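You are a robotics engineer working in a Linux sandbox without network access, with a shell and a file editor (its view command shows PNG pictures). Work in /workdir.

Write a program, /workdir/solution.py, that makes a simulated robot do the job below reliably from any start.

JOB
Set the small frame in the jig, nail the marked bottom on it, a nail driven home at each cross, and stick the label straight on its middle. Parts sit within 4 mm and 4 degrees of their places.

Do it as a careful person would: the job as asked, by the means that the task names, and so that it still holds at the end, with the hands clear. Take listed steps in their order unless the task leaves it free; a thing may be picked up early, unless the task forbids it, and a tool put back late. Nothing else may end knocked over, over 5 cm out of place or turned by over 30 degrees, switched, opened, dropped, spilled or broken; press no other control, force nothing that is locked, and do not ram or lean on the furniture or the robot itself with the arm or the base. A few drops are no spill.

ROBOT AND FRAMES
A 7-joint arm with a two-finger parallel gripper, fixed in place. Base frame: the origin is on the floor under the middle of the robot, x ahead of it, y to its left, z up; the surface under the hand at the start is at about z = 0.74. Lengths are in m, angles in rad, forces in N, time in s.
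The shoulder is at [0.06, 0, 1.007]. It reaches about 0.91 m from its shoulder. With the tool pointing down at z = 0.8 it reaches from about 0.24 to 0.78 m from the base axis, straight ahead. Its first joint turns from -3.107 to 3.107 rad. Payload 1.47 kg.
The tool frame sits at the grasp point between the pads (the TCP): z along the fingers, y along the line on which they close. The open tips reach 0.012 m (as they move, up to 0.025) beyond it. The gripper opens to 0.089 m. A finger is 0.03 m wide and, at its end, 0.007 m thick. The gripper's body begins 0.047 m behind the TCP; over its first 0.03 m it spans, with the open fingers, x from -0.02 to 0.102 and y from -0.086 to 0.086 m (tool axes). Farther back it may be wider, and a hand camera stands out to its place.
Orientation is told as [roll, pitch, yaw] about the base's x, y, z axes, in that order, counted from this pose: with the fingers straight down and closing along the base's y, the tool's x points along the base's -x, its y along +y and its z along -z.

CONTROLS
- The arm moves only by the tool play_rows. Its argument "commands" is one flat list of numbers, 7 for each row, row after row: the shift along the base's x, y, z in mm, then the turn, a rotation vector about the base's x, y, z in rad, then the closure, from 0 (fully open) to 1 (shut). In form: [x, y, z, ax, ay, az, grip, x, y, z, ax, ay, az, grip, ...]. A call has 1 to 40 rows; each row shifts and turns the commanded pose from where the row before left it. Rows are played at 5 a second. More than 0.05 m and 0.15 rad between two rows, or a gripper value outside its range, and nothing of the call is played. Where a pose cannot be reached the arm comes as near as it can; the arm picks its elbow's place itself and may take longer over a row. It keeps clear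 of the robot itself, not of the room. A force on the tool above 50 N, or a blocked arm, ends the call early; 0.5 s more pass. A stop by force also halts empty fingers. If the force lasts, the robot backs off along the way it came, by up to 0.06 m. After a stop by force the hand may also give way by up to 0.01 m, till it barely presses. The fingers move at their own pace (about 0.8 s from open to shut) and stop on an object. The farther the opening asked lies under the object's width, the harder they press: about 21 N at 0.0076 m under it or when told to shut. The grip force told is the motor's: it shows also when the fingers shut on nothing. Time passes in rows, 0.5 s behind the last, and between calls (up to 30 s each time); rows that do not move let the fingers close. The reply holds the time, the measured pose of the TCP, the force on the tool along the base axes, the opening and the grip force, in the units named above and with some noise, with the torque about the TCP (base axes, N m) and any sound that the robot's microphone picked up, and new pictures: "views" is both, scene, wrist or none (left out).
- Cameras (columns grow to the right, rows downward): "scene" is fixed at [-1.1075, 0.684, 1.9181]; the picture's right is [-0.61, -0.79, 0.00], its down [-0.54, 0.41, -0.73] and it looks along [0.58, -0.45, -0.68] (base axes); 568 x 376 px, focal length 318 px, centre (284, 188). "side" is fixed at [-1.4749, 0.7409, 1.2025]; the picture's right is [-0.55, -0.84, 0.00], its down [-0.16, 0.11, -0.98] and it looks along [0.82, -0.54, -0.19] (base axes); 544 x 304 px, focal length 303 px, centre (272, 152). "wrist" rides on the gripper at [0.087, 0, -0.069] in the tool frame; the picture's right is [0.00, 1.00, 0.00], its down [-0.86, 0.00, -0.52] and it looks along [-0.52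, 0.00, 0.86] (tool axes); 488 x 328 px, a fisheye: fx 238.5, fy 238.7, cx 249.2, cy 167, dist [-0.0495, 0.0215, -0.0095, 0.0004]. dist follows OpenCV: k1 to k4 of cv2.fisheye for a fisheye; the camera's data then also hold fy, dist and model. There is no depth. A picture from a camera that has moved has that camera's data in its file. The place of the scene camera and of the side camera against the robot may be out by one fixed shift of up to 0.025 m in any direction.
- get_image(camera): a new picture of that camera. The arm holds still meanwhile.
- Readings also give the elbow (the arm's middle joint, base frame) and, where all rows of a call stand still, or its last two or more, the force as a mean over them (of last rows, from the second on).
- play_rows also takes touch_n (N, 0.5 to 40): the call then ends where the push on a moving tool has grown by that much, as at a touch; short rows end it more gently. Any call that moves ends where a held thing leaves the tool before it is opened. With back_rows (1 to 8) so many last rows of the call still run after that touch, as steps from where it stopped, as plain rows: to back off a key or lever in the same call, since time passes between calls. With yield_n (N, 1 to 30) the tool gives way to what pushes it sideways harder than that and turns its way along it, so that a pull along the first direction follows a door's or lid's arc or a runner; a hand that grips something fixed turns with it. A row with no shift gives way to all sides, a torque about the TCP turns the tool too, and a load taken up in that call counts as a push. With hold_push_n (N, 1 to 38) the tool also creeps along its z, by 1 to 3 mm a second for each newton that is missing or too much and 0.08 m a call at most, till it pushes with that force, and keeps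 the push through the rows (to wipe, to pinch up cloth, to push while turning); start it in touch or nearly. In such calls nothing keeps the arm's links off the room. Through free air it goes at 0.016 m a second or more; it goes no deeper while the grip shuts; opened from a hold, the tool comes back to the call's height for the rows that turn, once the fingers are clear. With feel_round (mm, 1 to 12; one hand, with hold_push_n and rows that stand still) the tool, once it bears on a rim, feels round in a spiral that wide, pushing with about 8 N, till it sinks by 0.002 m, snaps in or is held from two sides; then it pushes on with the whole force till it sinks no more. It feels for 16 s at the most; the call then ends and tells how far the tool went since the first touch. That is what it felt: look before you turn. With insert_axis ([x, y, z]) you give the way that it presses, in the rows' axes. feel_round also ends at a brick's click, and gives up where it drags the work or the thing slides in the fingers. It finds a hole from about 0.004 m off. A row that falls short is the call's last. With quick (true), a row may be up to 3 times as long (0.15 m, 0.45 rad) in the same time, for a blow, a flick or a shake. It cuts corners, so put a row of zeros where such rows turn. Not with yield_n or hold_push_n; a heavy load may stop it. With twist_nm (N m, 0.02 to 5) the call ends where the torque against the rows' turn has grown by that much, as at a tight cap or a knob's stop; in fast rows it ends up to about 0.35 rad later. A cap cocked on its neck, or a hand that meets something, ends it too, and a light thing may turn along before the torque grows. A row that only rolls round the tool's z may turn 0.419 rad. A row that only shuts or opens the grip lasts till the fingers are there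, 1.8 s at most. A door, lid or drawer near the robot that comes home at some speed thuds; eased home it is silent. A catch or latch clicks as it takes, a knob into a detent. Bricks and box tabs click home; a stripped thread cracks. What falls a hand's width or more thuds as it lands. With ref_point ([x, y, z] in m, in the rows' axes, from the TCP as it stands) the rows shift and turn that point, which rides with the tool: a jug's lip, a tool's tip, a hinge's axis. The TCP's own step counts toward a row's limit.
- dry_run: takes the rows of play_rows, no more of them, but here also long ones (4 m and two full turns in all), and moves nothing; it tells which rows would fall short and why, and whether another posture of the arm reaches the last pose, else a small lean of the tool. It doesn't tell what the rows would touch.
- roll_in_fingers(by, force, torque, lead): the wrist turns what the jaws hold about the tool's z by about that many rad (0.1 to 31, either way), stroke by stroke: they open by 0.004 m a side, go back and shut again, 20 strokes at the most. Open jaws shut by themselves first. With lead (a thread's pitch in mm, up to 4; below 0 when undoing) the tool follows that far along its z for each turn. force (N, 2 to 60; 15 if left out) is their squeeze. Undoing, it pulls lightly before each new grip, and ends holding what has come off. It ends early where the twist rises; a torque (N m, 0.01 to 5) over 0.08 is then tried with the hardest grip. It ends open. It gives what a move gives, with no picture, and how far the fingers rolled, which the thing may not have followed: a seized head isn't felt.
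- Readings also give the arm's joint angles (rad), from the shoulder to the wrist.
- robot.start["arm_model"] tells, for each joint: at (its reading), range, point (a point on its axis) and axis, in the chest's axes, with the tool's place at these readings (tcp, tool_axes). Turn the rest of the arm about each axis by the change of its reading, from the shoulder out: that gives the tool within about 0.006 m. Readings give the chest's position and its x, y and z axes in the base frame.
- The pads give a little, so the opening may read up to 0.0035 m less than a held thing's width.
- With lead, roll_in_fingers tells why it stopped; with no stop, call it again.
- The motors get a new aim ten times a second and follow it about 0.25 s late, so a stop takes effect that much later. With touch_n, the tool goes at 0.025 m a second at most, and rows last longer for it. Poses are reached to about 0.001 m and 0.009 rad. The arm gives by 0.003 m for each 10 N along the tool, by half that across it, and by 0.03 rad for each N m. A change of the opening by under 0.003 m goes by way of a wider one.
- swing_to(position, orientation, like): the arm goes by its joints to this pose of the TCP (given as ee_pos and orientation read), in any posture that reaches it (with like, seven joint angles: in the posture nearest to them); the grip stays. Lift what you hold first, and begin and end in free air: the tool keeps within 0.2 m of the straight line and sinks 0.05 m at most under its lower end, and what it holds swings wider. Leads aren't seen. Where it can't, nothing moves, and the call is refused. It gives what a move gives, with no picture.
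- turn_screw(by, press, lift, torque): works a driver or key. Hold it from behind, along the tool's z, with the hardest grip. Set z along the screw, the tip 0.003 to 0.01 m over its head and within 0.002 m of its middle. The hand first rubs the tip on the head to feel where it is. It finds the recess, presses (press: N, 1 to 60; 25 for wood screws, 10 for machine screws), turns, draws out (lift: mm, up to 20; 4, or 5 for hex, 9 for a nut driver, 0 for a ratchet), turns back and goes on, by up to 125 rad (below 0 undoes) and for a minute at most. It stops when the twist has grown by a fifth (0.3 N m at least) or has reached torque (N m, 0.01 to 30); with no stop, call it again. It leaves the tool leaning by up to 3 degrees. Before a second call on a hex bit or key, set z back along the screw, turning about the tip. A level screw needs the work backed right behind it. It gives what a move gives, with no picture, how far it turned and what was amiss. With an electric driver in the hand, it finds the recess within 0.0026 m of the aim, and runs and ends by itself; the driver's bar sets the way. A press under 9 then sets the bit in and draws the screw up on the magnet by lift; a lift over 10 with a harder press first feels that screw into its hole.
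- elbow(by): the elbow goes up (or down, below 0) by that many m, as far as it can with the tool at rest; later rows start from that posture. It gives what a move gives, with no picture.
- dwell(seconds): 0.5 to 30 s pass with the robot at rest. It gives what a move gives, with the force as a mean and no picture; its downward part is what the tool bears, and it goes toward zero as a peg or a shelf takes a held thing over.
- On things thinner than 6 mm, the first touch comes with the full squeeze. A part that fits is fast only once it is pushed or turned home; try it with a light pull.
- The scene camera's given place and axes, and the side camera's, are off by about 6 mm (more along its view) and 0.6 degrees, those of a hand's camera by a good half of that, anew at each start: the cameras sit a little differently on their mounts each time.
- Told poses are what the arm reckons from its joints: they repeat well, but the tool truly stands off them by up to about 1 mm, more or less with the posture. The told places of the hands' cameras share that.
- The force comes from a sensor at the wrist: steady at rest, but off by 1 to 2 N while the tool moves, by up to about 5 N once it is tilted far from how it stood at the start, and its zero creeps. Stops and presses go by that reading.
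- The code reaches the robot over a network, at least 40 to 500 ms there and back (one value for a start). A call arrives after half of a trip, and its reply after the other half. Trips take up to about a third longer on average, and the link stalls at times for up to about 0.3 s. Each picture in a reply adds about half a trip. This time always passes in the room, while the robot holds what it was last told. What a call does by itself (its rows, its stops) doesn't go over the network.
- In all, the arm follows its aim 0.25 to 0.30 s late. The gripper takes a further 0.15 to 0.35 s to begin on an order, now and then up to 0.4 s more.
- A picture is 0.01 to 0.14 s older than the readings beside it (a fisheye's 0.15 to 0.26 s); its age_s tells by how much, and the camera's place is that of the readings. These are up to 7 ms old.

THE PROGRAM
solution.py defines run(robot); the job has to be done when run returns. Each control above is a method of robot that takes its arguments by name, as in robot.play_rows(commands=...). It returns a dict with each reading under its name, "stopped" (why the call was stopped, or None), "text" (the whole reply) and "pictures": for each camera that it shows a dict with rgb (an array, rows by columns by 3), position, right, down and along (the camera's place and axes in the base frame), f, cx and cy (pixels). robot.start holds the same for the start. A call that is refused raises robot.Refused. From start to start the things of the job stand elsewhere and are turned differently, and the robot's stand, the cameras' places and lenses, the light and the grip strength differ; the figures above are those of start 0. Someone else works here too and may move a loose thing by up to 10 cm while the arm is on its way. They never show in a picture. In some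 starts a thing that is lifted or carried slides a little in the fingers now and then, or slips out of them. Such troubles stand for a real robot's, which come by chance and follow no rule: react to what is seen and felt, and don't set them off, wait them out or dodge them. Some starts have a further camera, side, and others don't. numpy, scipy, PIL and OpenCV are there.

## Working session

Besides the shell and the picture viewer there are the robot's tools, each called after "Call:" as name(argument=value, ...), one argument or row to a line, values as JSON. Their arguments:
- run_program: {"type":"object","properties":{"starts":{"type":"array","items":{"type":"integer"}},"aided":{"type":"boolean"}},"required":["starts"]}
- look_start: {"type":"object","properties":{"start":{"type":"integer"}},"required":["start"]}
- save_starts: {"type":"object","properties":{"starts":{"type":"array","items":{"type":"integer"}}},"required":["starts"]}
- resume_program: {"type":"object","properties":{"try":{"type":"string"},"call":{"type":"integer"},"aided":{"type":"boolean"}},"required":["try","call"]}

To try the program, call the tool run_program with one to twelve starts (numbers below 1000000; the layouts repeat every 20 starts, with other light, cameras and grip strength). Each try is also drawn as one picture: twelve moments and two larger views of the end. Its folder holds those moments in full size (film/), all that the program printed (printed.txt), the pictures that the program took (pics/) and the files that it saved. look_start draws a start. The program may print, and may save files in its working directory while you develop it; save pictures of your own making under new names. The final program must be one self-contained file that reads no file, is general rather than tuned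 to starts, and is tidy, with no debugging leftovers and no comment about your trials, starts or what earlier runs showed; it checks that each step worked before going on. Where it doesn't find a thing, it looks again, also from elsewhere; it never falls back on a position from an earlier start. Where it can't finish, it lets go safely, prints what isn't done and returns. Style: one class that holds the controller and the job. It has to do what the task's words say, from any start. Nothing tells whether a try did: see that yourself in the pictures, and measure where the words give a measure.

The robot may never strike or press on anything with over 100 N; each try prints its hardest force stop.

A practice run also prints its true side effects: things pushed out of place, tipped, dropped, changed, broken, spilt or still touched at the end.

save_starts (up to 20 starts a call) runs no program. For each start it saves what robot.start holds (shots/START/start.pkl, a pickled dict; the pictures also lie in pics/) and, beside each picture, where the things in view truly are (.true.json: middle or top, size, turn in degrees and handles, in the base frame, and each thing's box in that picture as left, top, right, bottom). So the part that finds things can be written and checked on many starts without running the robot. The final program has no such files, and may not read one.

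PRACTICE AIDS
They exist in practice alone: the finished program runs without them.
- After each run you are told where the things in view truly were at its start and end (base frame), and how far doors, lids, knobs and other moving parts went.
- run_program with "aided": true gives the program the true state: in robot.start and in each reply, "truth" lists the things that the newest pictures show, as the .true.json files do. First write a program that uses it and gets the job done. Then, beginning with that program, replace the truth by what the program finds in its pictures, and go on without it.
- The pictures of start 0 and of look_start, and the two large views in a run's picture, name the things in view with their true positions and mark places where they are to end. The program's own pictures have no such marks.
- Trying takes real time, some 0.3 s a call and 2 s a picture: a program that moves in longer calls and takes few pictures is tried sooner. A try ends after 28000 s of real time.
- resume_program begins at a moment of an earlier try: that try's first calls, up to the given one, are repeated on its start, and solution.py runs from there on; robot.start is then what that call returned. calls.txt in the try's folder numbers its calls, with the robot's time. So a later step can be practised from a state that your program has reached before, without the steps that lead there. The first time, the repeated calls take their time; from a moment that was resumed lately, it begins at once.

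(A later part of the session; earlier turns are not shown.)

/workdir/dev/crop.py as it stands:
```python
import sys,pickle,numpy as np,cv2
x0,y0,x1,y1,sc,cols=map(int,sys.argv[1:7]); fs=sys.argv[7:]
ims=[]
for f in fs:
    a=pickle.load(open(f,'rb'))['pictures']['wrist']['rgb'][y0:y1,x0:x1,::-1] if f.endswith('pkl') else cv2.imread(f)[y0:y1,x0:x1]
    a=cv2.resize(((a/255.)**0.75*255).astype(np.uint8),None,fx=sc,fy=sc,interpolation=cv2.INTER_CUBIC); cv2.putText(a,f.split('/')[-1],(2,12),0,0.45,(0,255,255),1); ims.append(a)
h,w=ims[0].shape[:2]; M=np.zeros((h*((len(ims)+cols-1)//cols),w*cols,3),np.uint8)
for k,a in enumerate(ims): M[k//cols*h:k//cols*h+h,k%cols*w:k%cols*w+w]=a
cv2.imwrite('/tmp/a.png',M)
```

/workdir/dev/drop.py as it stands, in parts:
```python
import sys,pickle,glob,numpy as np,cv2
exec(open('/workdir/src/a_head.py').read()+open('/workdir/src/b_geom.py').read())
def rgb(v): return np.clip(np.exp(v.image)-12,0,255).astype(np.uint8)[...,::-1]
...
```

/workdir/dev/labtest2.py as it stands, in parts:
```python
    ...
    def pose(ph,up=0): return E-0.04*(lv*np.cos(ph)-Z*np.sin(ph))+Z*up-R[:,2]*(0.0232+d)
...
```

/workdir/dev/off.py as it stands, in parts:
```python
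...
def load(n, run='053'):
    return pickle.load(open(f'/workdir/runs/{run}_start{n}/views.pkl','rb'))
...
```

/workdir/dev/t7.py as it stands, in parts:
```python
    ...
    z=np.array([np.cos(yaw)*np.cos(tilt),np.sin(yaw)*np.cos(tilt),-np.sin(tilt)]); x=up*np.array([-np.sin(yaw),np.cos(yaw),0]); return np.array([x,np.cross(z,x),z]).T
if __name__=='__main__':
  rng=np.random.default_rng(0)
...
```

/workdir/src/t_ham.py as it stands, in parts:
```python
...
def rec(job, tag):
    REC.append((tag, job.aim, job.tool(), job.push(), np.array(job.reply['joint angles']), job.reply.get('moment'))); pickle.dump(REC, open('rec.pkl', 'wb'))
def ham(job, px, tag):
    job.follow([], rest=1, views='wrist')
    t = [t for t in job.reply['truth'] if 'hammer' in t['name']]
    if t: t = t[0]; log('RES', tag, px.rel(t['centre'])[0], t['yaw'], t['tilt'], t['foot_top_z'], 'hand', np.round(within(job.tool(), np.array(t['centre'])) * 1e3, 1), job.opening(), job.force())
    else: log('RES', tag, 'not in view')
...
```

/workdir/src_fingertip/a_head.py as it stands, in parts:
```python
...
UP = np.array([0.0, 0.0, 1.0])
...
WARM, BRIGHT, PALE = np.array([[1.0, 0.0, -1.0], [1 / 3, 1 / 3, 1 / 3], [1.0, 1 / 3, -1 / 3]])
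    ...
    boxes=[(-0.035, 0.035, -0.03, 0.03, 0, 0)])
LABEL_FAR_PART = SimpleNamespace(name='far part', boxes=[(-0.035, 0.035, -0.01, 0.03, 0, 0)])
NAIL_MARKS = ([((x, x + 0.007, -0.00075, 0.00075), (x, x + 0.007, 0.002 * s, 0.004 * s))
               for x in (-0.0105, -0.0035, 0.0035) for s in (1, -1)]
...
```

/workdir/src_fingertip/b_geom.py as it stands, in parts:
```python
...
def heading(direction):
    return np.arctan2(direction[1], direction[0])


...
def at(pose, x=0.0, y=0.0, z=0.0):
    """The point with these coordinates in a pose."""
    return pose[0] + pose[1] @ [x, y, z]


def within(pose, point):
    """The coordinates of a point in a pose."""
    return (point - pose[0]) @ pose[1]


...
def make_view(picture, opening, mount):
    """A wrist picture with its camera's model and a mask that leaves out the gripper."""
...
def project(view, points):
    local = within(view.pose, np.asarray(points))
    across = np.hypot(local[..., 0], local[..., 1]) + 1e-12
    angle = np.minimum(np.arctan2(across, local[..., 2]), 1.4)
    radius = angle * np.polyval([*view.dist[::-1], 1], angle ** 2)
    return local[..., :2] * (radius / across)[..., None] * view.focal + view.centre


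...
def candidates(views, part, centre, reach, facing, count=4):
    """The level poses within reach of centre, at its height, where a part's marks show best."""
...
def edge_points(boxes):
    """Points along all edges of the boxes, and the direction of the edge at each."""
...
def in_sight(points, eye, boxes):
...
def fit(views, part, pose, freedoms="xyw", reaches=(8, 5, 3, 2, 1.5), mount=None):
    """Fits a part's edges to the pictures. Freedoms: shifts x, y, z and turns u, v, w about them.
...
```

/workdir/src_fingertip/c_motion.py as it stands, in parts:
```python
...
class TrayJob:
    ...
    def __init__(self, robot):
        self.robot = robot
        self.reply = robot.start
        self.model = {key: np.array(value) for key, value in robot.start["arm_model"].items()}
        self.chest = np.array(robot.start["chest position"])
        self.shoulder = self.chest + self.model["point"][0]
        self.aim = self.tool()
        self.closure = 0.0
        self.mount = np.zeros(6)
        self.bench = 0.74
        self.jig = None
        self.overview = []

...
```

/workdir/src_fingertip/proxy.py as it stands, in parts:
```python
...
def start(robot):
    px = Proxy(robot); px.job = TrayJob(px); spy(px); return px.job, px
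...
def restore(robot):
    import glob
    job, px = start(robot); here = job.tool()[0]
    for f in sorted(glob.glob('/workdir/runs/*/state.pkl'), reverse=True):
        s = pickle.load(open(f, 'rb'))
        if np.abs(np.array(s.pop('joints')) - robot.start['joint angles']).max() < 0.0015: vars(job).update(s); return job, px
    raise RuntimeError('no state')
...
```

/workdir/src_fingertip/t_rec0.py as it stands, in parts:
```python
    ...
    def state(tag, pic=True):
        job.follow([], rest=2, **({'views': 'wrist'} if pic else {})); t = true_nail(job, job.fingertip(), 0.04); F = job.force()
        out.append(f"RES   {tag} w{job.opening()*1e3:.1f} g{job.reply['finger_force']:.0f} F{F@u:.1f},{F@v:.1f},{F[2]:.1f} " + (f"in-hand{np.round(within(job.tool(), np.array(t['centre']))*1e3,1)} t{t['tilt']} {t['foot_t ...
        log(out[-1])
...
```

View /tmp/a.png

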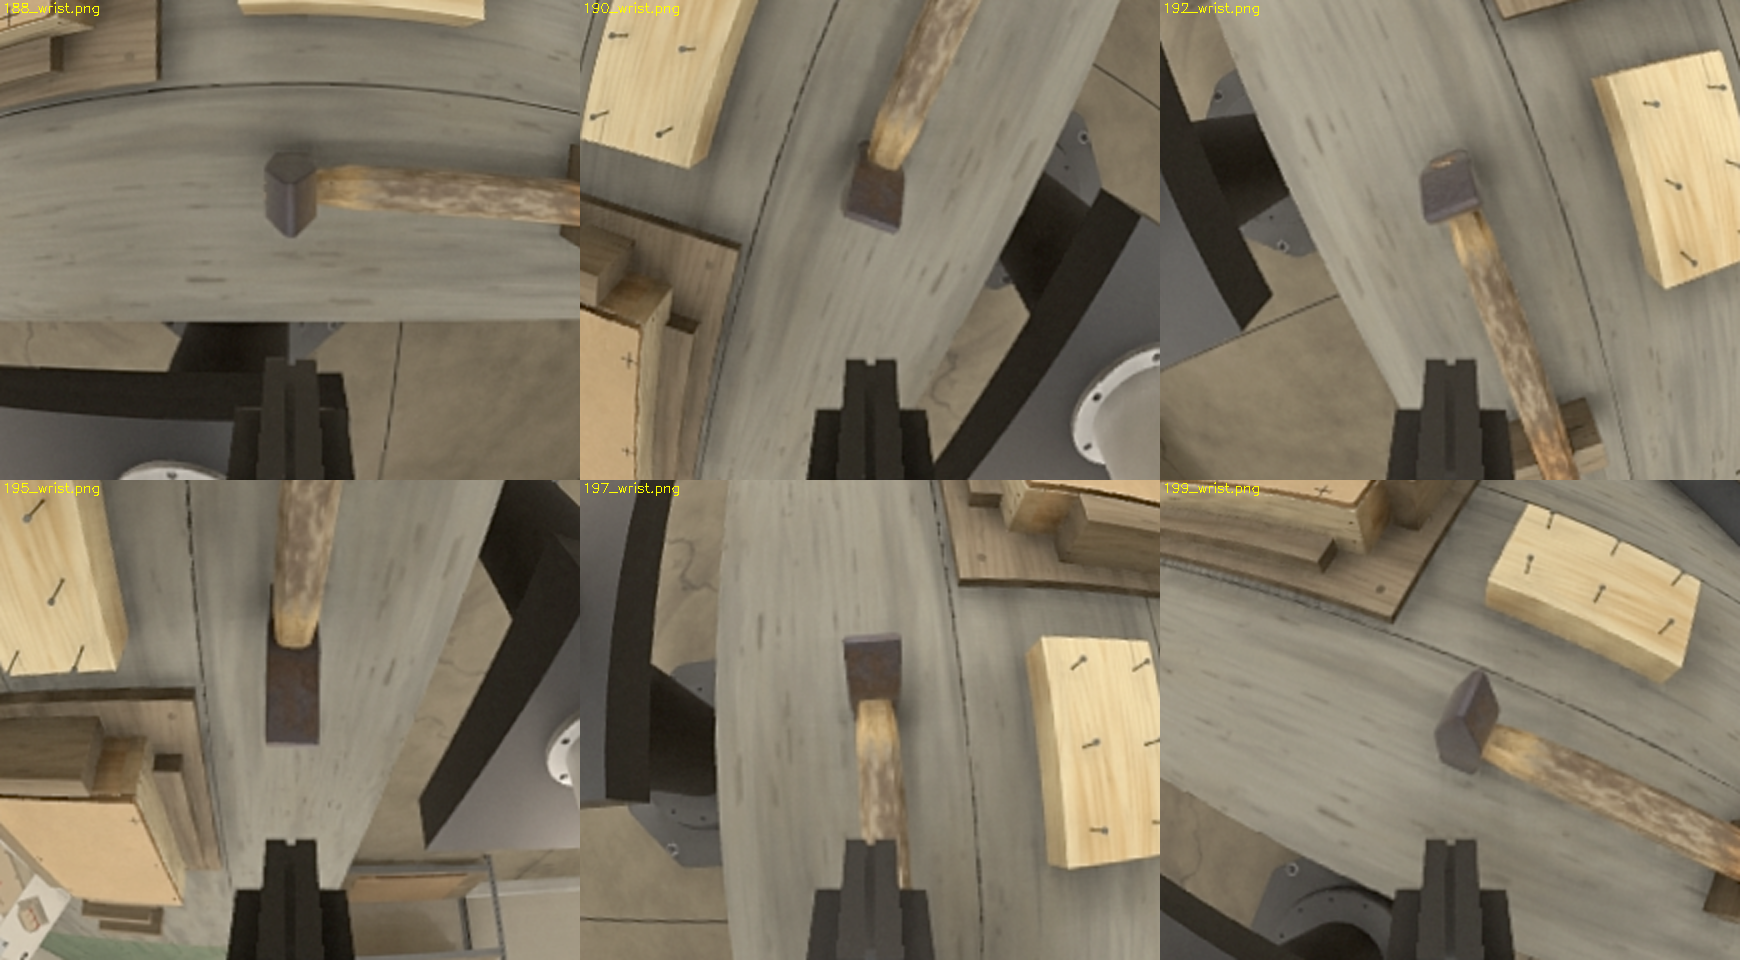

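```bash
cd /workdir; python3 dev/crop.py 244 120 488 260 2 4 $(for d in runs/089_start*; do ls $d/pics/*wrist.png | sed -n 3p; done); python3 - <<'E'
import pickle,numpy as np
from scipy.spatial.transform import Rotation
from scipy.optimize import least_squares
np.set_printoptions(precision=3,suppress=True,linewidth=160)
R=pickle.load(open('/workdir/runs/090_start11/rec.pkl','rb'))
s=pickle.load(open('/workdir/shots/0/start.pkl','rb')); model={k:np.array(v) for k,v in s['arm_model'].items()}; chest=np.array(s['chest position'])
def turn(a,t): return Rotation.from_rotvec(np.array(a)*t).as_matrix()
def J(q):
    origin, axes, pivots, hinges = chest, np.eye(3), [], []
    for point, axis, angle in zip(model["point"], model["axis"], q - model["at"]):
        pivots.append(origin + axes @ point); hinges.append(axes @ axis); axes = axes @ turn(axis, angle); origin = pivots[-1] - axes @ point
    tcp = origin + axes @ model["tcp"]
    return np.vstack([np.cross(hinges, tcp - pivots).T, np.transpose(hinges)])
K=np.array([1500,1500,1000,1000,1000,800,800.])
for tag,aim,tool,F,q,M in R[:7]+R[9:50:4]:
    j=J(q); w=np.r_[F-[0,0,3.7]*np.zeros(3),M]; d=j@(j.T@w/K)
    print((tool[0]-aim[0])*1e3, Rotation.from_matrix(tool[1]@aim[1].T).as_rotvec(),'|',d[:3]*1e3,d[3:])
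E
```

```text
[1.364 0.401 4.596] [-0.002  0.001  0.002] | [1.111 0.312 1.058] [ 0.    -0.003 -0.   ]
[2.5   0.646 8.082] [-0.001  0.003  0.003] | [2.05  0.424 1.933] [ 0.    -0.005 -0.   ]
[ 3.236  0.815 10.296] [-0.001  0.004  0.004] | [2.707 0.539 2.502] [ 0.001 -0.007 -0.001]
[ 4.69   1.262 14.807] [-0.001  0.004 -0.001] | [4.102 1.356 3.88 ] [ 0.002 -0.011  0.   ]
[ 5.661  1.549 17.534] [ 0.001  0.004 -0.005] | [4.857 1.499 4.526] [ 0.002 -0.013 -0.   ]
[ 6.211  1.816 18.796] [ 0.003  0.004 -0.007] | [5.198 1.545 4.883] [ 0.002 -0.013 -0.   ]
[ 5.754  1.863 16.314] [ 0.004  0.004 -0.008] | [4.77  1.502 4.39 ] [ 0.002 -0.012 -0.   ]
[1.539 0.633 4.521] [ 0.    -0.013  0.001] | [2.23  1.242 2.678] [ 0.002 -0.007  0.001]
[ 4.516  1.516 13.597] [-0.    -0.013  0.001] | [4.825 1.933 5.767] [ 0.002 -0.016  0.001]
[ 6.433  1.28  19.114] [-0.002 -0.019  0.003] | [6.545 1.919 7.675] [ 0.002 -0.02  -0.   ]
[ 6.076  0.402 20.178] [-0.003 -0.017 -0.002] | [6.793 1.575 7.855] [ 0.001 -0.021 -0.001]
[ 5.623 -0.012 18.892] [-0.006 -0.012 -0.   ] | [6.194 1.268 7.165] [ 0.001 -0.019 -0.001]
[ 4.977 -0.529 19.069] [-0.004 -0.022 -0.005] | [6.419 1.184 7.358] [ 0.001 -0.019 -0.001]
[ 5.055 -0.414 18.817] [-0.004 -0.015 -0.007] | [6.271 1.218 7.243] [ 0.001 -0.019 -0.001]
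[ 5.809  0.026 18.803] [-0.006 -0.012  0.001] | [6.722 1.28  7.571] [ 0.001 -0.02  -0.001]
[ 5.911  0.36  19.415] [-0.002 -0.02  -0.   ] | [6.701 1.669 7.647] [ 0.002 -0.02  -0.001]
[ 6.789  1.489 20.213] [-0.008 -0.016 -0.005] | [6.768 1.84  7.872] [ 0.002 -0.021 -0.   ]
```

View /tmp/a.png

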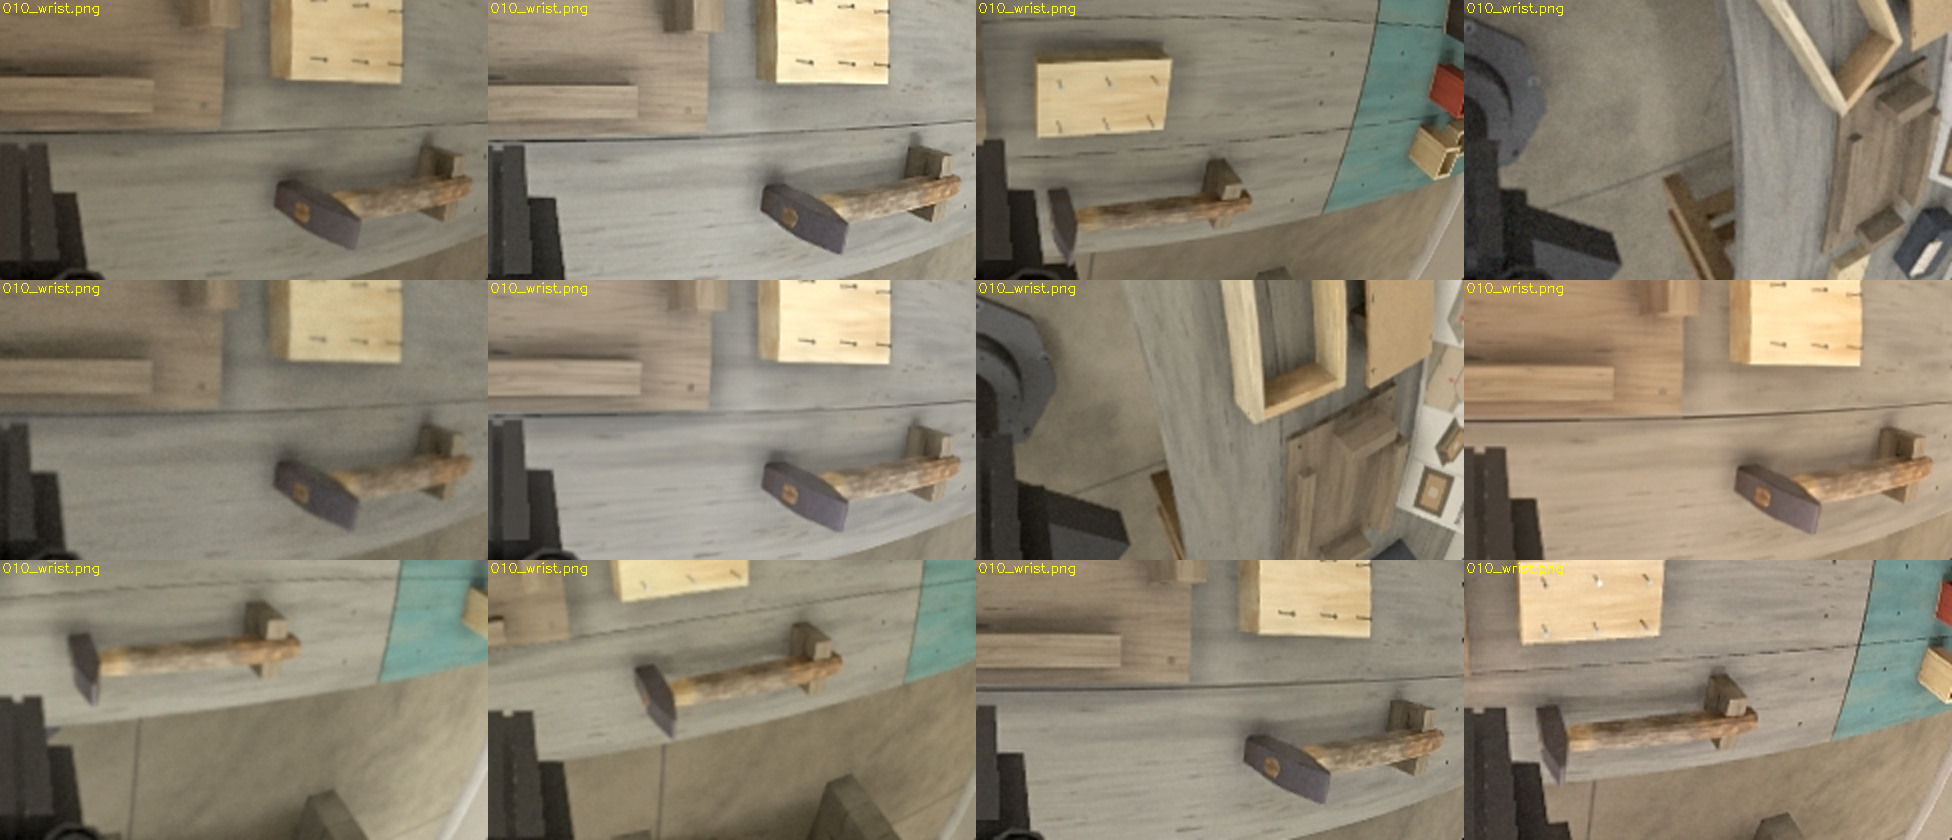

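```bash
cd /workdir; cat > dev/ham.py <<'E'
import sys,glob,json,pickle,time
src=''.join(open(f).read() for f in ('/workdir/src/a_head.py','/workdir/src/b_geom.py')); exec(src)
np.set_printoptions(precision=1,suppress=True)
def load(f,mount,opening=0):
    d=json.load(open(f[:-3]+'json')); d['rgb']=cv2.imread(f)[:,:,::-1]; return make_view(d,opening,mount)
def overlay(views,part,pose,files,name='/tmp/a.png'):
    ims=[]
    for v,f in zip(views,files):
        a=cv2.resize(cv2.imread(f),None,fx=4,fy=4,interpolation=cv2.INTER_CUBIC); pts,_=edge_points(part.boxes); ok=in_sight(pts,within(pose,v.pose[0]),part.boxes)
        px=(project(v,pose[0]+pts[ok]@pose[1].T)+0.5)*4
        for p in px: cv2.circle(a,tuple(int(x) for x in p),1,(0,255,0),-1)
        c=((project(v,pose[0])+0.5)*4).astype(int); a=cv2.copyMakeBorder(a,250,250,250,250,0); ims.append(a[c[1]:c[1]+500,c[0]:c[0]+500])
    cv2.imwrite(name,np.vstack([np.hstack(ims[:3]),np.hstack(ims[3:6])]))
if __name__=='__main__':
    s=pickle.load(open('/workdir/runs/070_start11/state.pkl','rb'))
    files=[f'/workdir/runs/090_start11/pics/{n}_wrist.png' for n in (188,190,192,195,197,199)]
    views=[load(f,s['mount']) for f in files]
    R=turn(UP,-np.pi/2); true=(np.array([0.328,-0.188,0.788])-0.098*R[:,0],R)
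    for sub in (views,views[:1],views[1:3],views[3:5],[views[0],views[5]]):
        for c in candidates(sub,HAMMER,true[0]+[0.02,0.01,0],0.11,-np.pi/2+0.1):
            p,sh,_=fit(sub,HAMMER,c,'xyzw'); print(within(true,c[0])*1e3,within(true,p[0])*1e3,round(np.degrees(heading(p[1][:,0]))+90,1),round(sh,2))
    overlay(views,HAMMER,true,files)
    for d in sorted(glob.glob('/workdir/runs/089*')):
        s=pickle.load(open(d+'/state.pkl','rb')); J=s['jig']; true=(at(J,0.2103,-0.1495,0.036),J[1]); t=time.time()
        for c in candidates(s['overview'],HAMMER,np.r_[J[0][:2],0.788],0.55,heading(J[1][:,0])):
            p,sh,_=fit(s['overview'],HAMMER,c,'xyzw'); print(d[-6:],within(true,c[0])*1e3,within(true,p[0])*1e3,round(np.degrees(heading(p[1][:,0])-heading(J[1][:,0])),1),round(sh,2),round(time.time()-t,1))
E
python3 - <<'E'
import re
p='/workdir/src/a_head.py'; s=open(p).read()
s=s.replace("LABEL_FAR_PART = SimpleNamespace(name='far part', boxes=[(-0.035, 0.035, -0.01, 0.03, 0, 0)])\n",'''HAMMER = SimpleNamespace(
    name="hammer", pitch=0.002, height=0.048, colour=WARM, contrast=0.1,
    marks=[((x, x + 0.05, -0.006, 0.006), (x, x + 0.05, 0.016 * s, 0.028 * s))
           for x in (0.02, 0.08) for s in (1, -1)]
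    + [((0.016, 0.04, -0.006, 0.006), (-0.01, 0.01, -0.008, 0.008))] * 3,
    boxes=[(-0.0115, 0.0115, -0.0115, 0.0115, -0.048, 0.012), (0, 0, -0.0115, 0.0115, 0.048, 0.048),
           (0.0115, 0.15, -0.0095, 0.0095, 0, 0)])
''')
open(p,'w').write(s)
E
python3 dev/ham.py
```

```text
[-10.1   2.    0. ] [-1.4  0.4  0.2] 0.3 0.59
[99.4 14.6  0. ] [98.5 16.  -0.3] -12.6 0.3
[43.3 11.3  0. ] [44.1 10.9 -0.8] -7.3 0.26
[-9.  0.  0.] [-11.3  -2.6 -46.1] -3.1 0.48
[99.8 16.6  0. ] [124.6   7.8 -29.9] -6.6 0.54
[43.6 13.3  0. ] [45.9 11.4 -4.1] -6.3 0.38
[-8.1  2.   0. ] [ -3.9  -0.5 -15.1] -1.6 0.62
[-107.7   41.3    0. ] [-108.4   38.5    8.4] 77.3 0.34
[-16.1   2.    0. ] [-6.8  0.7  8.9] 0.1 0.56
[-10.1   2.    0. ] [-11.1   1.   -0.6] 0.1 0.46
[99.4 14.6  0. ] [94.6 13.1  3.6] -9.8 0.35
[41.3 11.6  0. ] [44.3 11.3 -2.8] -6.5 0.37
start0 [-638.1   39.5    0.5] [-648.6   29.5  -22.8] -17.0 0.52 0.6
start0 [-5.3 10.6  0.5] [ 16.8 -13.5 -27.7] -0.5 0.62 0.6
start0 [-449.7  -50.     0.5] [-441.8  -41.5   -2.7] 73.0 0.42 0.7
start0 [-608.7   -5.7    0.5] [-617.1   -0.1  -17.4] 81.5 0.41 0.8
start1 [-582.3   73.5    0.7] [-578.1   75.3   -8.1] -92.0 0.33 0.6
start1 [-581.9  -63.3    0.7] [-573.8  -60.2   -9.1] 96.2 0.41 0.7
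start1 [-1.3 10.4  0.7] [ 2.1 -0.2 -1.4] -1.2 0.56 0.7
start1 [-409.1   87.9    0.7] [-398.8   84.1   -3.2] -87.5 0.53 0.8
tart11 [-643.7   31.6   -0.5] [-639.    24.    -8.6] -22.1 0.48 0.6
tart11 [-2.3  9.5 -0.5] [ 10.8  -9.4 -16.5] 4.9 0.62 0.7
tart11 [-460.6  -68.6   -0.5] [-454.8  -66.2   -0.9] 61.8 0.34 0.8
tart11 [107.8  22.9  -0.5] [121.1  10.5  -5.8] -4.6 0.41 0.8
tart12 [-592.3   44.6    0.4] [-605.7   36.2   -3.7] -60.6 0.35 0.6
tart12 [-444.1  137.8    0.4] [-434.2  137.2   -2.7] -60.3 0.55 0.7
tart12 [-3.6 11.1  0.4] [ 3.5 -1.2 -3.1] -1.9 0.67 0.7
tart12 [-542.1   65.     0.4] [-546.3   50.8   -2.1] 30.3 0.53 0.8
start2 [-590.3   68.4    1.1] [-601.    57.5   -4.7] -72.6 0.39 0.6
start2 [-582.2  -44.     1.1] [-583.3  -57.3  -17.9] 16.5 0.54 0.7
start2 [-5.3 10.6  1.1] [  6.2  -5.1 -10.2] 3.9 0.54 0.7
start2 [106.7  19.    1.1] [95.9 21.7 20. ] -8.1 0.46 0.8
art260 [-613.7    2.2   -0. ] [-618.1    3.2   -4.6] 73.0 0.42 0.6
art260 [-2.3  5.5 -0. ] [ 14.7 -12.4 -23. ] 4.5 0.6 0.6
art260 [-637.4   49.7   -0. ] [-644.4   36.   -17.8] -23.3 0.41 0.7
art260 [-428.3  -50.9   -0. ] [-445.6  -51.4   -2.1] 72.7 0.39 0.8
start3 [-623.    -5.1    0.6] [-618.4   -2.5   11.5] 87.8 0.35 0.6
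start3 [-618.3  133.5    0.6] [-613.4  133.9   11.5] -92.0 0.37 0.6
start3 [-439.2  -14.7    0.6] [-437.5  -14.8   -2.9] 87.6 0.52 0.7
start3 [-5.3 10.6  0.6] [-1.2  2.   3.3] 6.4 0.48 0.8
start4 [-637.4  110.2    0.6] [-623.   102.5   20.1] -82.0 0.42 0.6
start4 [-647.    -1.6    0.6] [-647.1   -5.9  -22. ] 0.4 0.38 0.7
start4 [-5.3 10.6  0.6] [ 1.5  0.1 -0. ] -2.4 0.6 0.7
start4 [-450.8   -6.1    0.6] [-436.1   -1.5   -2.4] 97.9 0.46 0.8
start5 [-620.5  -36.6    1. ] [-622.6  -32.9  -10.2] 80.4 0.47 0.6
start5 [-2.3  5.5  1. ] [  6.6  -4.7 -11.6] 4.3 0.46 0.7
start5 [-610.3  101.5    1. ] [-608.3  101.     7.2] -88.8 0.32 0.7
start5 [109.   16.2   1. ] [108.6  14.5   7.5] -8.5 0.41 0.8
start6 [-617.7   18.6    0.6] [-613.1   10.   -18.6] -0.8 0.49 0.6
start6 [-5.3 10.6  0.6] [ 0.2 -2.4  0.5] 0.7 0.59 0.7
start6 [-598.   133.2    0.6] [-599.   131.5   -1.5] -91.0 0.49 0.7
start6 [-553.9   25.7    0.6] [-556.5   22.   -10.9] -12.8 0.37 0.8
start7 [-681.   112.8    0.3] [-657.1  109.7   25.2] -89.2 0.3 0.6
start7 [-676.1  -26.4    0.3] [-656.3  -13.6   22.5] 93.1 0.4 0.7
start7 [-493.5  126.6    0.3] [-498.3  124.5   -2.5] -87.2 0.52 0.7
start7 [-3.6 11.1  0.3] [-0.3 -0.   1.6] -2.3 0.66 0.8
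start8 [-659.2  -45.3    1.2] [-657.2  -42.6   -7.1] 17.5 0.52 0.6
start8 [-5.3 10.6  1.2] [ 15.4 -13.5 -22.7] 4.9 0.59 0.7
start8 [-672.7   70.5    1.2] [-677.1   56.2   -3.6] -73.1 0.48 0.7
start8 [105.9  21.    1.2] [116.3  14.    0.7] -6.6 0.43 0.8
```

View /tmp/a.png

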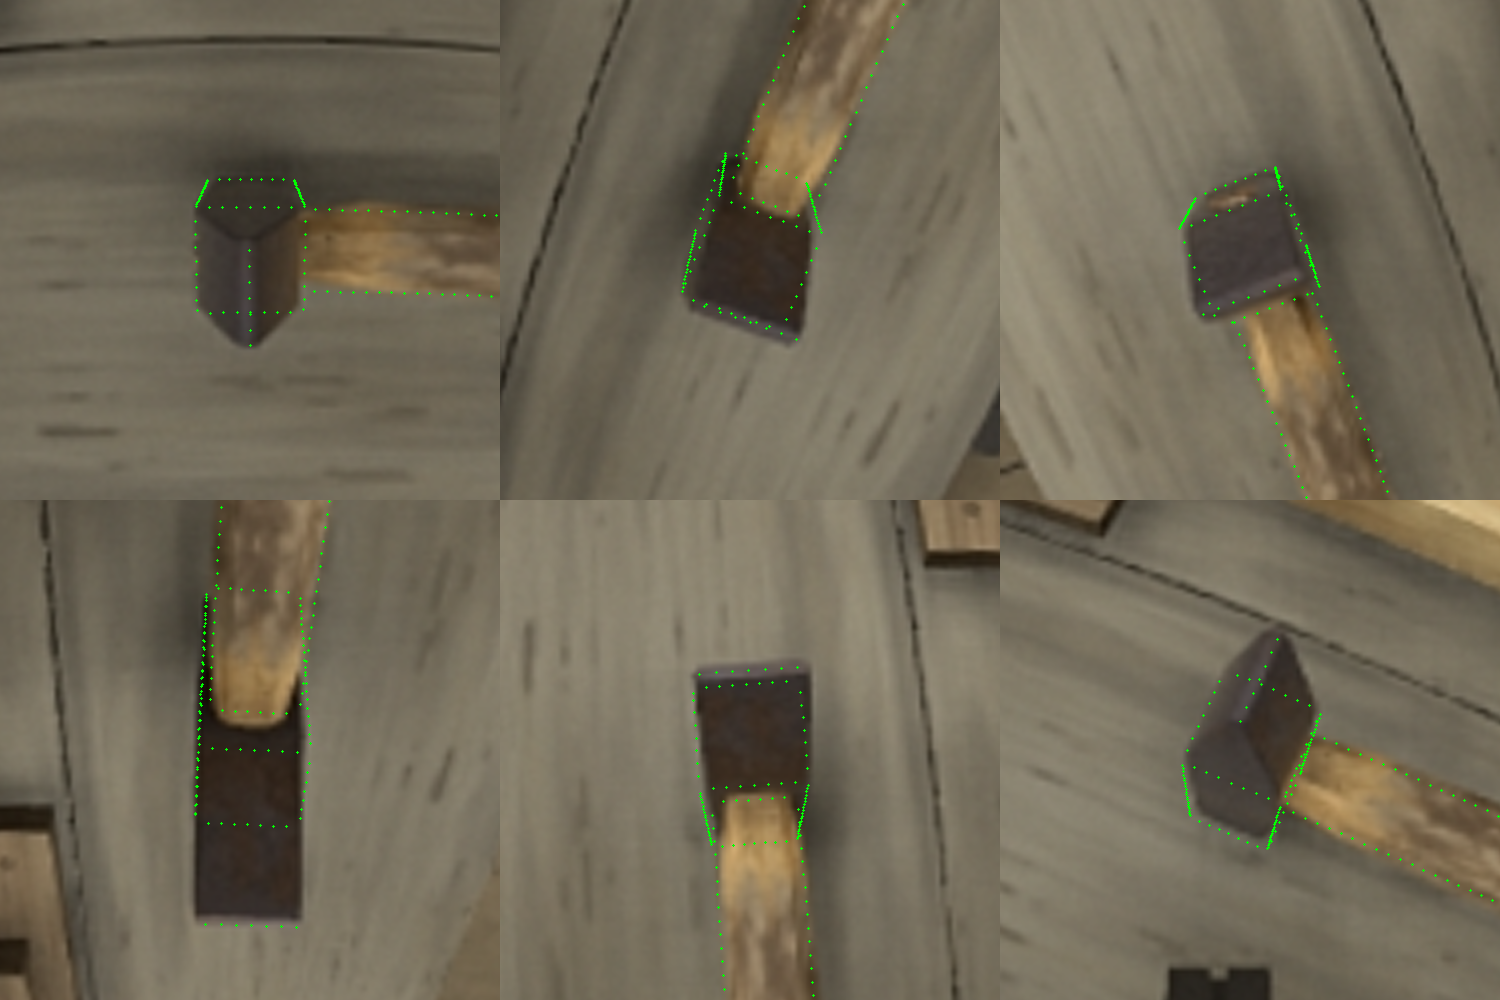

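```bash
cd /workdir; python3 - <<'E'
p='/workdir/src/a_head.py'; s=open(p).read()
i=s.index('HAMMER = '); j=s.index('NAIL_MARKS = ')
s=s[:i]+'''HAMMER = SimpleNamespace(
    name="hammer", pitch=0.002, height=0.048, colour=(WARM + PALE) / 2, contrast=0.1,
    marks=[((0.014, 0.13, -0.006, 0.006), (0.02, 0.13, 0.016 * s, 0.03 * s)) for s in (1, -1)]
    + [(beside, (-0.01, 0.01, -0.008, 0.008))
       for beside in ((0.012, 0.03, -0.006, 0.006), (-0.04, -0.014, -0.008, 0.008))],
    boxes=[(-0.0115, 0.0115, -0.0115, 0.0115, -0.048, 0.012), (0, 0, -0.0115, 0.0115, 0.048, 0.048),
           (0.0115, 0.15, -0.0095, 0.0095, 0, 0)])
'''+s[j:]
open(p,'w').write(s)
p='/workdir/dev/ham.py'; s=open(p).read()
s=s.replace("'xyzw'","'xyw'").replace("np.r_[J[0][:2],0.788],0.55","at(J,0.2453,-0.025,0.036),0.3")
open(p,'w').write(s)
E
python3 dev/ham.py
```

```text
[-4.1 -4.   0. ] [-1.4  0.4  0. ] 0.3 0.6
[-39.7  74.5   0. ] [-43.6  76.7   0. ] 26.0 0.19
[-3.2 -0.4  0. ] [ 0.7 -5.9  0. ] 2.1 0.34
[-55.8 -73.1   0. ] [-53.2 -71.7   0. ] 38.5 0.22
[-101.9   45.1    0. ] [-102.4   38.1    0. ] 26.5 0.22
[98.1 16.5  0. ] [103.9  13.1   0. ] -17.8 0.26
[-3.2 -0.4  0. ] [-1.6  0.   0. ] -0.2 0.57
[-64.5 -75.    0. ] [-61.3 -78.8   0. ] 41.7 0.16
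[-42.5  72.8   0. ] [-49.   65.3   0. ] 31.1 0.25
[-103.5   42.6    0. ] [-100.1   48.4    0. ] 26.7 0.31
[-5.8  3.4  0. ] [-1.5  0.5  0. ] 0.0 0.67
[-23.6  72.1   0. ] [-22.5  72.6   0. ] 30.0 0.23
[-79.8  73.7   0. ] [-85.1  70.6   0. ] -32.9 0.3
[-2.1 -4.   0. ] [-1.2  1.6  0. ] -0.2 0.58
[-46.5  78.2   0. ] [-47.5  77.8   0. ] 23.7 0.16
[-105.7   69.3    0. ] [-106.3   67.8    0. ] 14.2 0.29
[-48.6 -72.5   0. ] [-47.1 -74.7   0. ] 40.6 0.23
start0 [ 7.  -3.5  0. ] [ 0.6 -2.2  0. ] 0.6 0.65 0.2
start0 [ 46.9 334.2   0. ] [ 49.9 328.1   0. ] -18.1 0.22 0.3
start0 [ 71.8 268.7   0. ] [ 66.9 278.1   0. ] 33.5 0.48 0.3
start0 [ -1.  169.1   0. ] [ 12.9 176.8   0. ] -44.4 0.28 0.4
start1 [ 7.  -3.5  0. ] [1.6 0.1 0. ] -0.9 0.58 0.2
start1 [ 83.7 286.9   0. ] [ 73.9 287.    0. ] 48.6 0.43 0.3
start1 [ -8.8 166.2   0. ] [ -3.5 175.9   0. ] -42.6 0.29 0.4
start1 [-45.2  88.1   0. ] [-41.   84.9   0. ] 31.5 0.22 0.4
tart11 [ 3.  -3.5  0. ] [-0.1 -1.5  0. ] 0.2 0.65 0.2
tart11 [ 55.2 334.9   0. ] [ 60.2 325.2   0. ] -63.7 0.32 0.3
tart11 [-44.7 170.5   0. ] [-38.  175.7   0. ] -37.3 0.26 0.3
tart11 [ 12.4 175.4   0. ] [ 17.5 175.9   0. ] -48.0 0.33 0.4
tart12 [ 17.4 -14.1   0. ] [ 3.8 -1.1  0. ] -1.7 0.67 0.2
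tart12 [  3.3 292.4   0. ] [  8.5 303.3   0. ] 22.6 0.43 0.3
tart12 [ 19.4 388.4   0. ] [ 16.3 386.8   0. ] -67.9 0.41 0.3
tart12 [-43.4  84.5   0. ] [-44.8  73.1   0. ] 31.9 0.26 0.4
start2 [ 3.  -3.5  0. ] [ 2.5 -2.7  0. ] -2.1 0.51 0.2
start2 [ 32.9 314.1   0. ] [ 41.3 312.8   0. ] -27.1 0.27 0.3
start2 [-49.9 170.1   0. ] [-46.  175.2   0. ] -35.8 0.27 0.3
start2 [-41.7  89.9   0. ] [-36.7  79.    0. ] 34.2 0.23 0.4
art260 [ 3.  -3.5  0. ] [ 0.5 -2.3  0. ] -0.3 0.59 0.2
art260 [ 46.9 338.1   0. ] [ 48.4 331.5   0. ] -19.5 0.21 0.3
art260 [ 77.  257.2   0. ] [ 82.  273.9   0. ] 51.9 0.47 0.3
art260 [ 12.4 169.8   0. ] [ 23.9 176.3   0. ] -50.6 0.29 0.4
start3 [ 3.  -3.5  0. ] [ 0.2 -1.9  0. ] -0.4 0.56 0.2
start3 [ 65.  296.5   0. ] [ 71.3 295.9   0. ] -31.0 0.2 0.3
start3 [-52.1 165.6   0. ] [-54.3 173.6   0. ] -32.4 0.24 0.4
start3 [  4.4 168.2   0. ] [ 17.1 175.9   0. ] -46.8 0.29 0.4
start4 [ 7.  -3.5  0. ] [1.5 0.2 0. ] -1.4 0.55 0.2
start4 [ 29.9 328.4   0. ] [ 32.2 327.7   0. ] -62.4 0.23 0.3
start4 [118.6  17.2   0. ] [119.3  14.4   0. ] -14.3 0.46 0.4
start4 [ 15.2 166.9   0. ] [ 21.4 176.2   0. ] -52.1 0.28 0.4
start5 [ 3.  -3.5  0. ] [ 0.7 -2.4  0. ] -2.0 0.61 0.2
start5 [ -1.  169.1   0. ] [  8.6 175.4   0. ] -41.6 0.27 0.3
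start5 [ 72.5 287.3   0. ] [ 75.4 281.9   0. ] -21.3 0.22 0.4
start5 [-41.7  89.9   0. ] [-39.8  84.7   0. ] 32.0 0.21 0.4
start6 [ 3.  -3.5  0. ] [ 0.4 -2.6  0. ] 0.7 0.61 0.2
start6 [ 12.5 338.6   0. ] [  5.1 346.5   0. ] -34.0 0.29 0.3
start6 [58.7  5.4  0. ] [54.5 -9.8  0. ] 4.5 0.49 0.4
start6 [ 12.4 169.8   0. ] [ 22.5 176.3   0. ] -49.5 0.34 0.4
start7 [ 7.  -3.5  0. ] [ 1.1 -0.3  0. ] -2.5 0.66 0.2
start7 [ 61.7 314.    0. ] [ 65.  316.7   0. ] -73.2 0.27 0.3
start7 [ 20.5 247.9   0. ] [ 25.  251.7   0. ] -0.7 0.32 0.4
start7 [-39.8  86.4   0. ] [-38.1  77.3   0. ] 33.0 0.23 0.4
start8 [ 3.  -3.5  0. ] [ 0.6 -2.5  0. ] 0.4 0.72 0.2
start8 [ 23.7 178.9   0. ] [ 21.6 175.    0. ] 42.4 0.36 0.3
start8 [ 12.4 271.6   0. ] [ 25.5 276.8   0. ] -54.0 0.25 0.3
start8 [-50.1 169.    0. ] [-44.5 175.    0. ] -36.1 0.28 0.4
```

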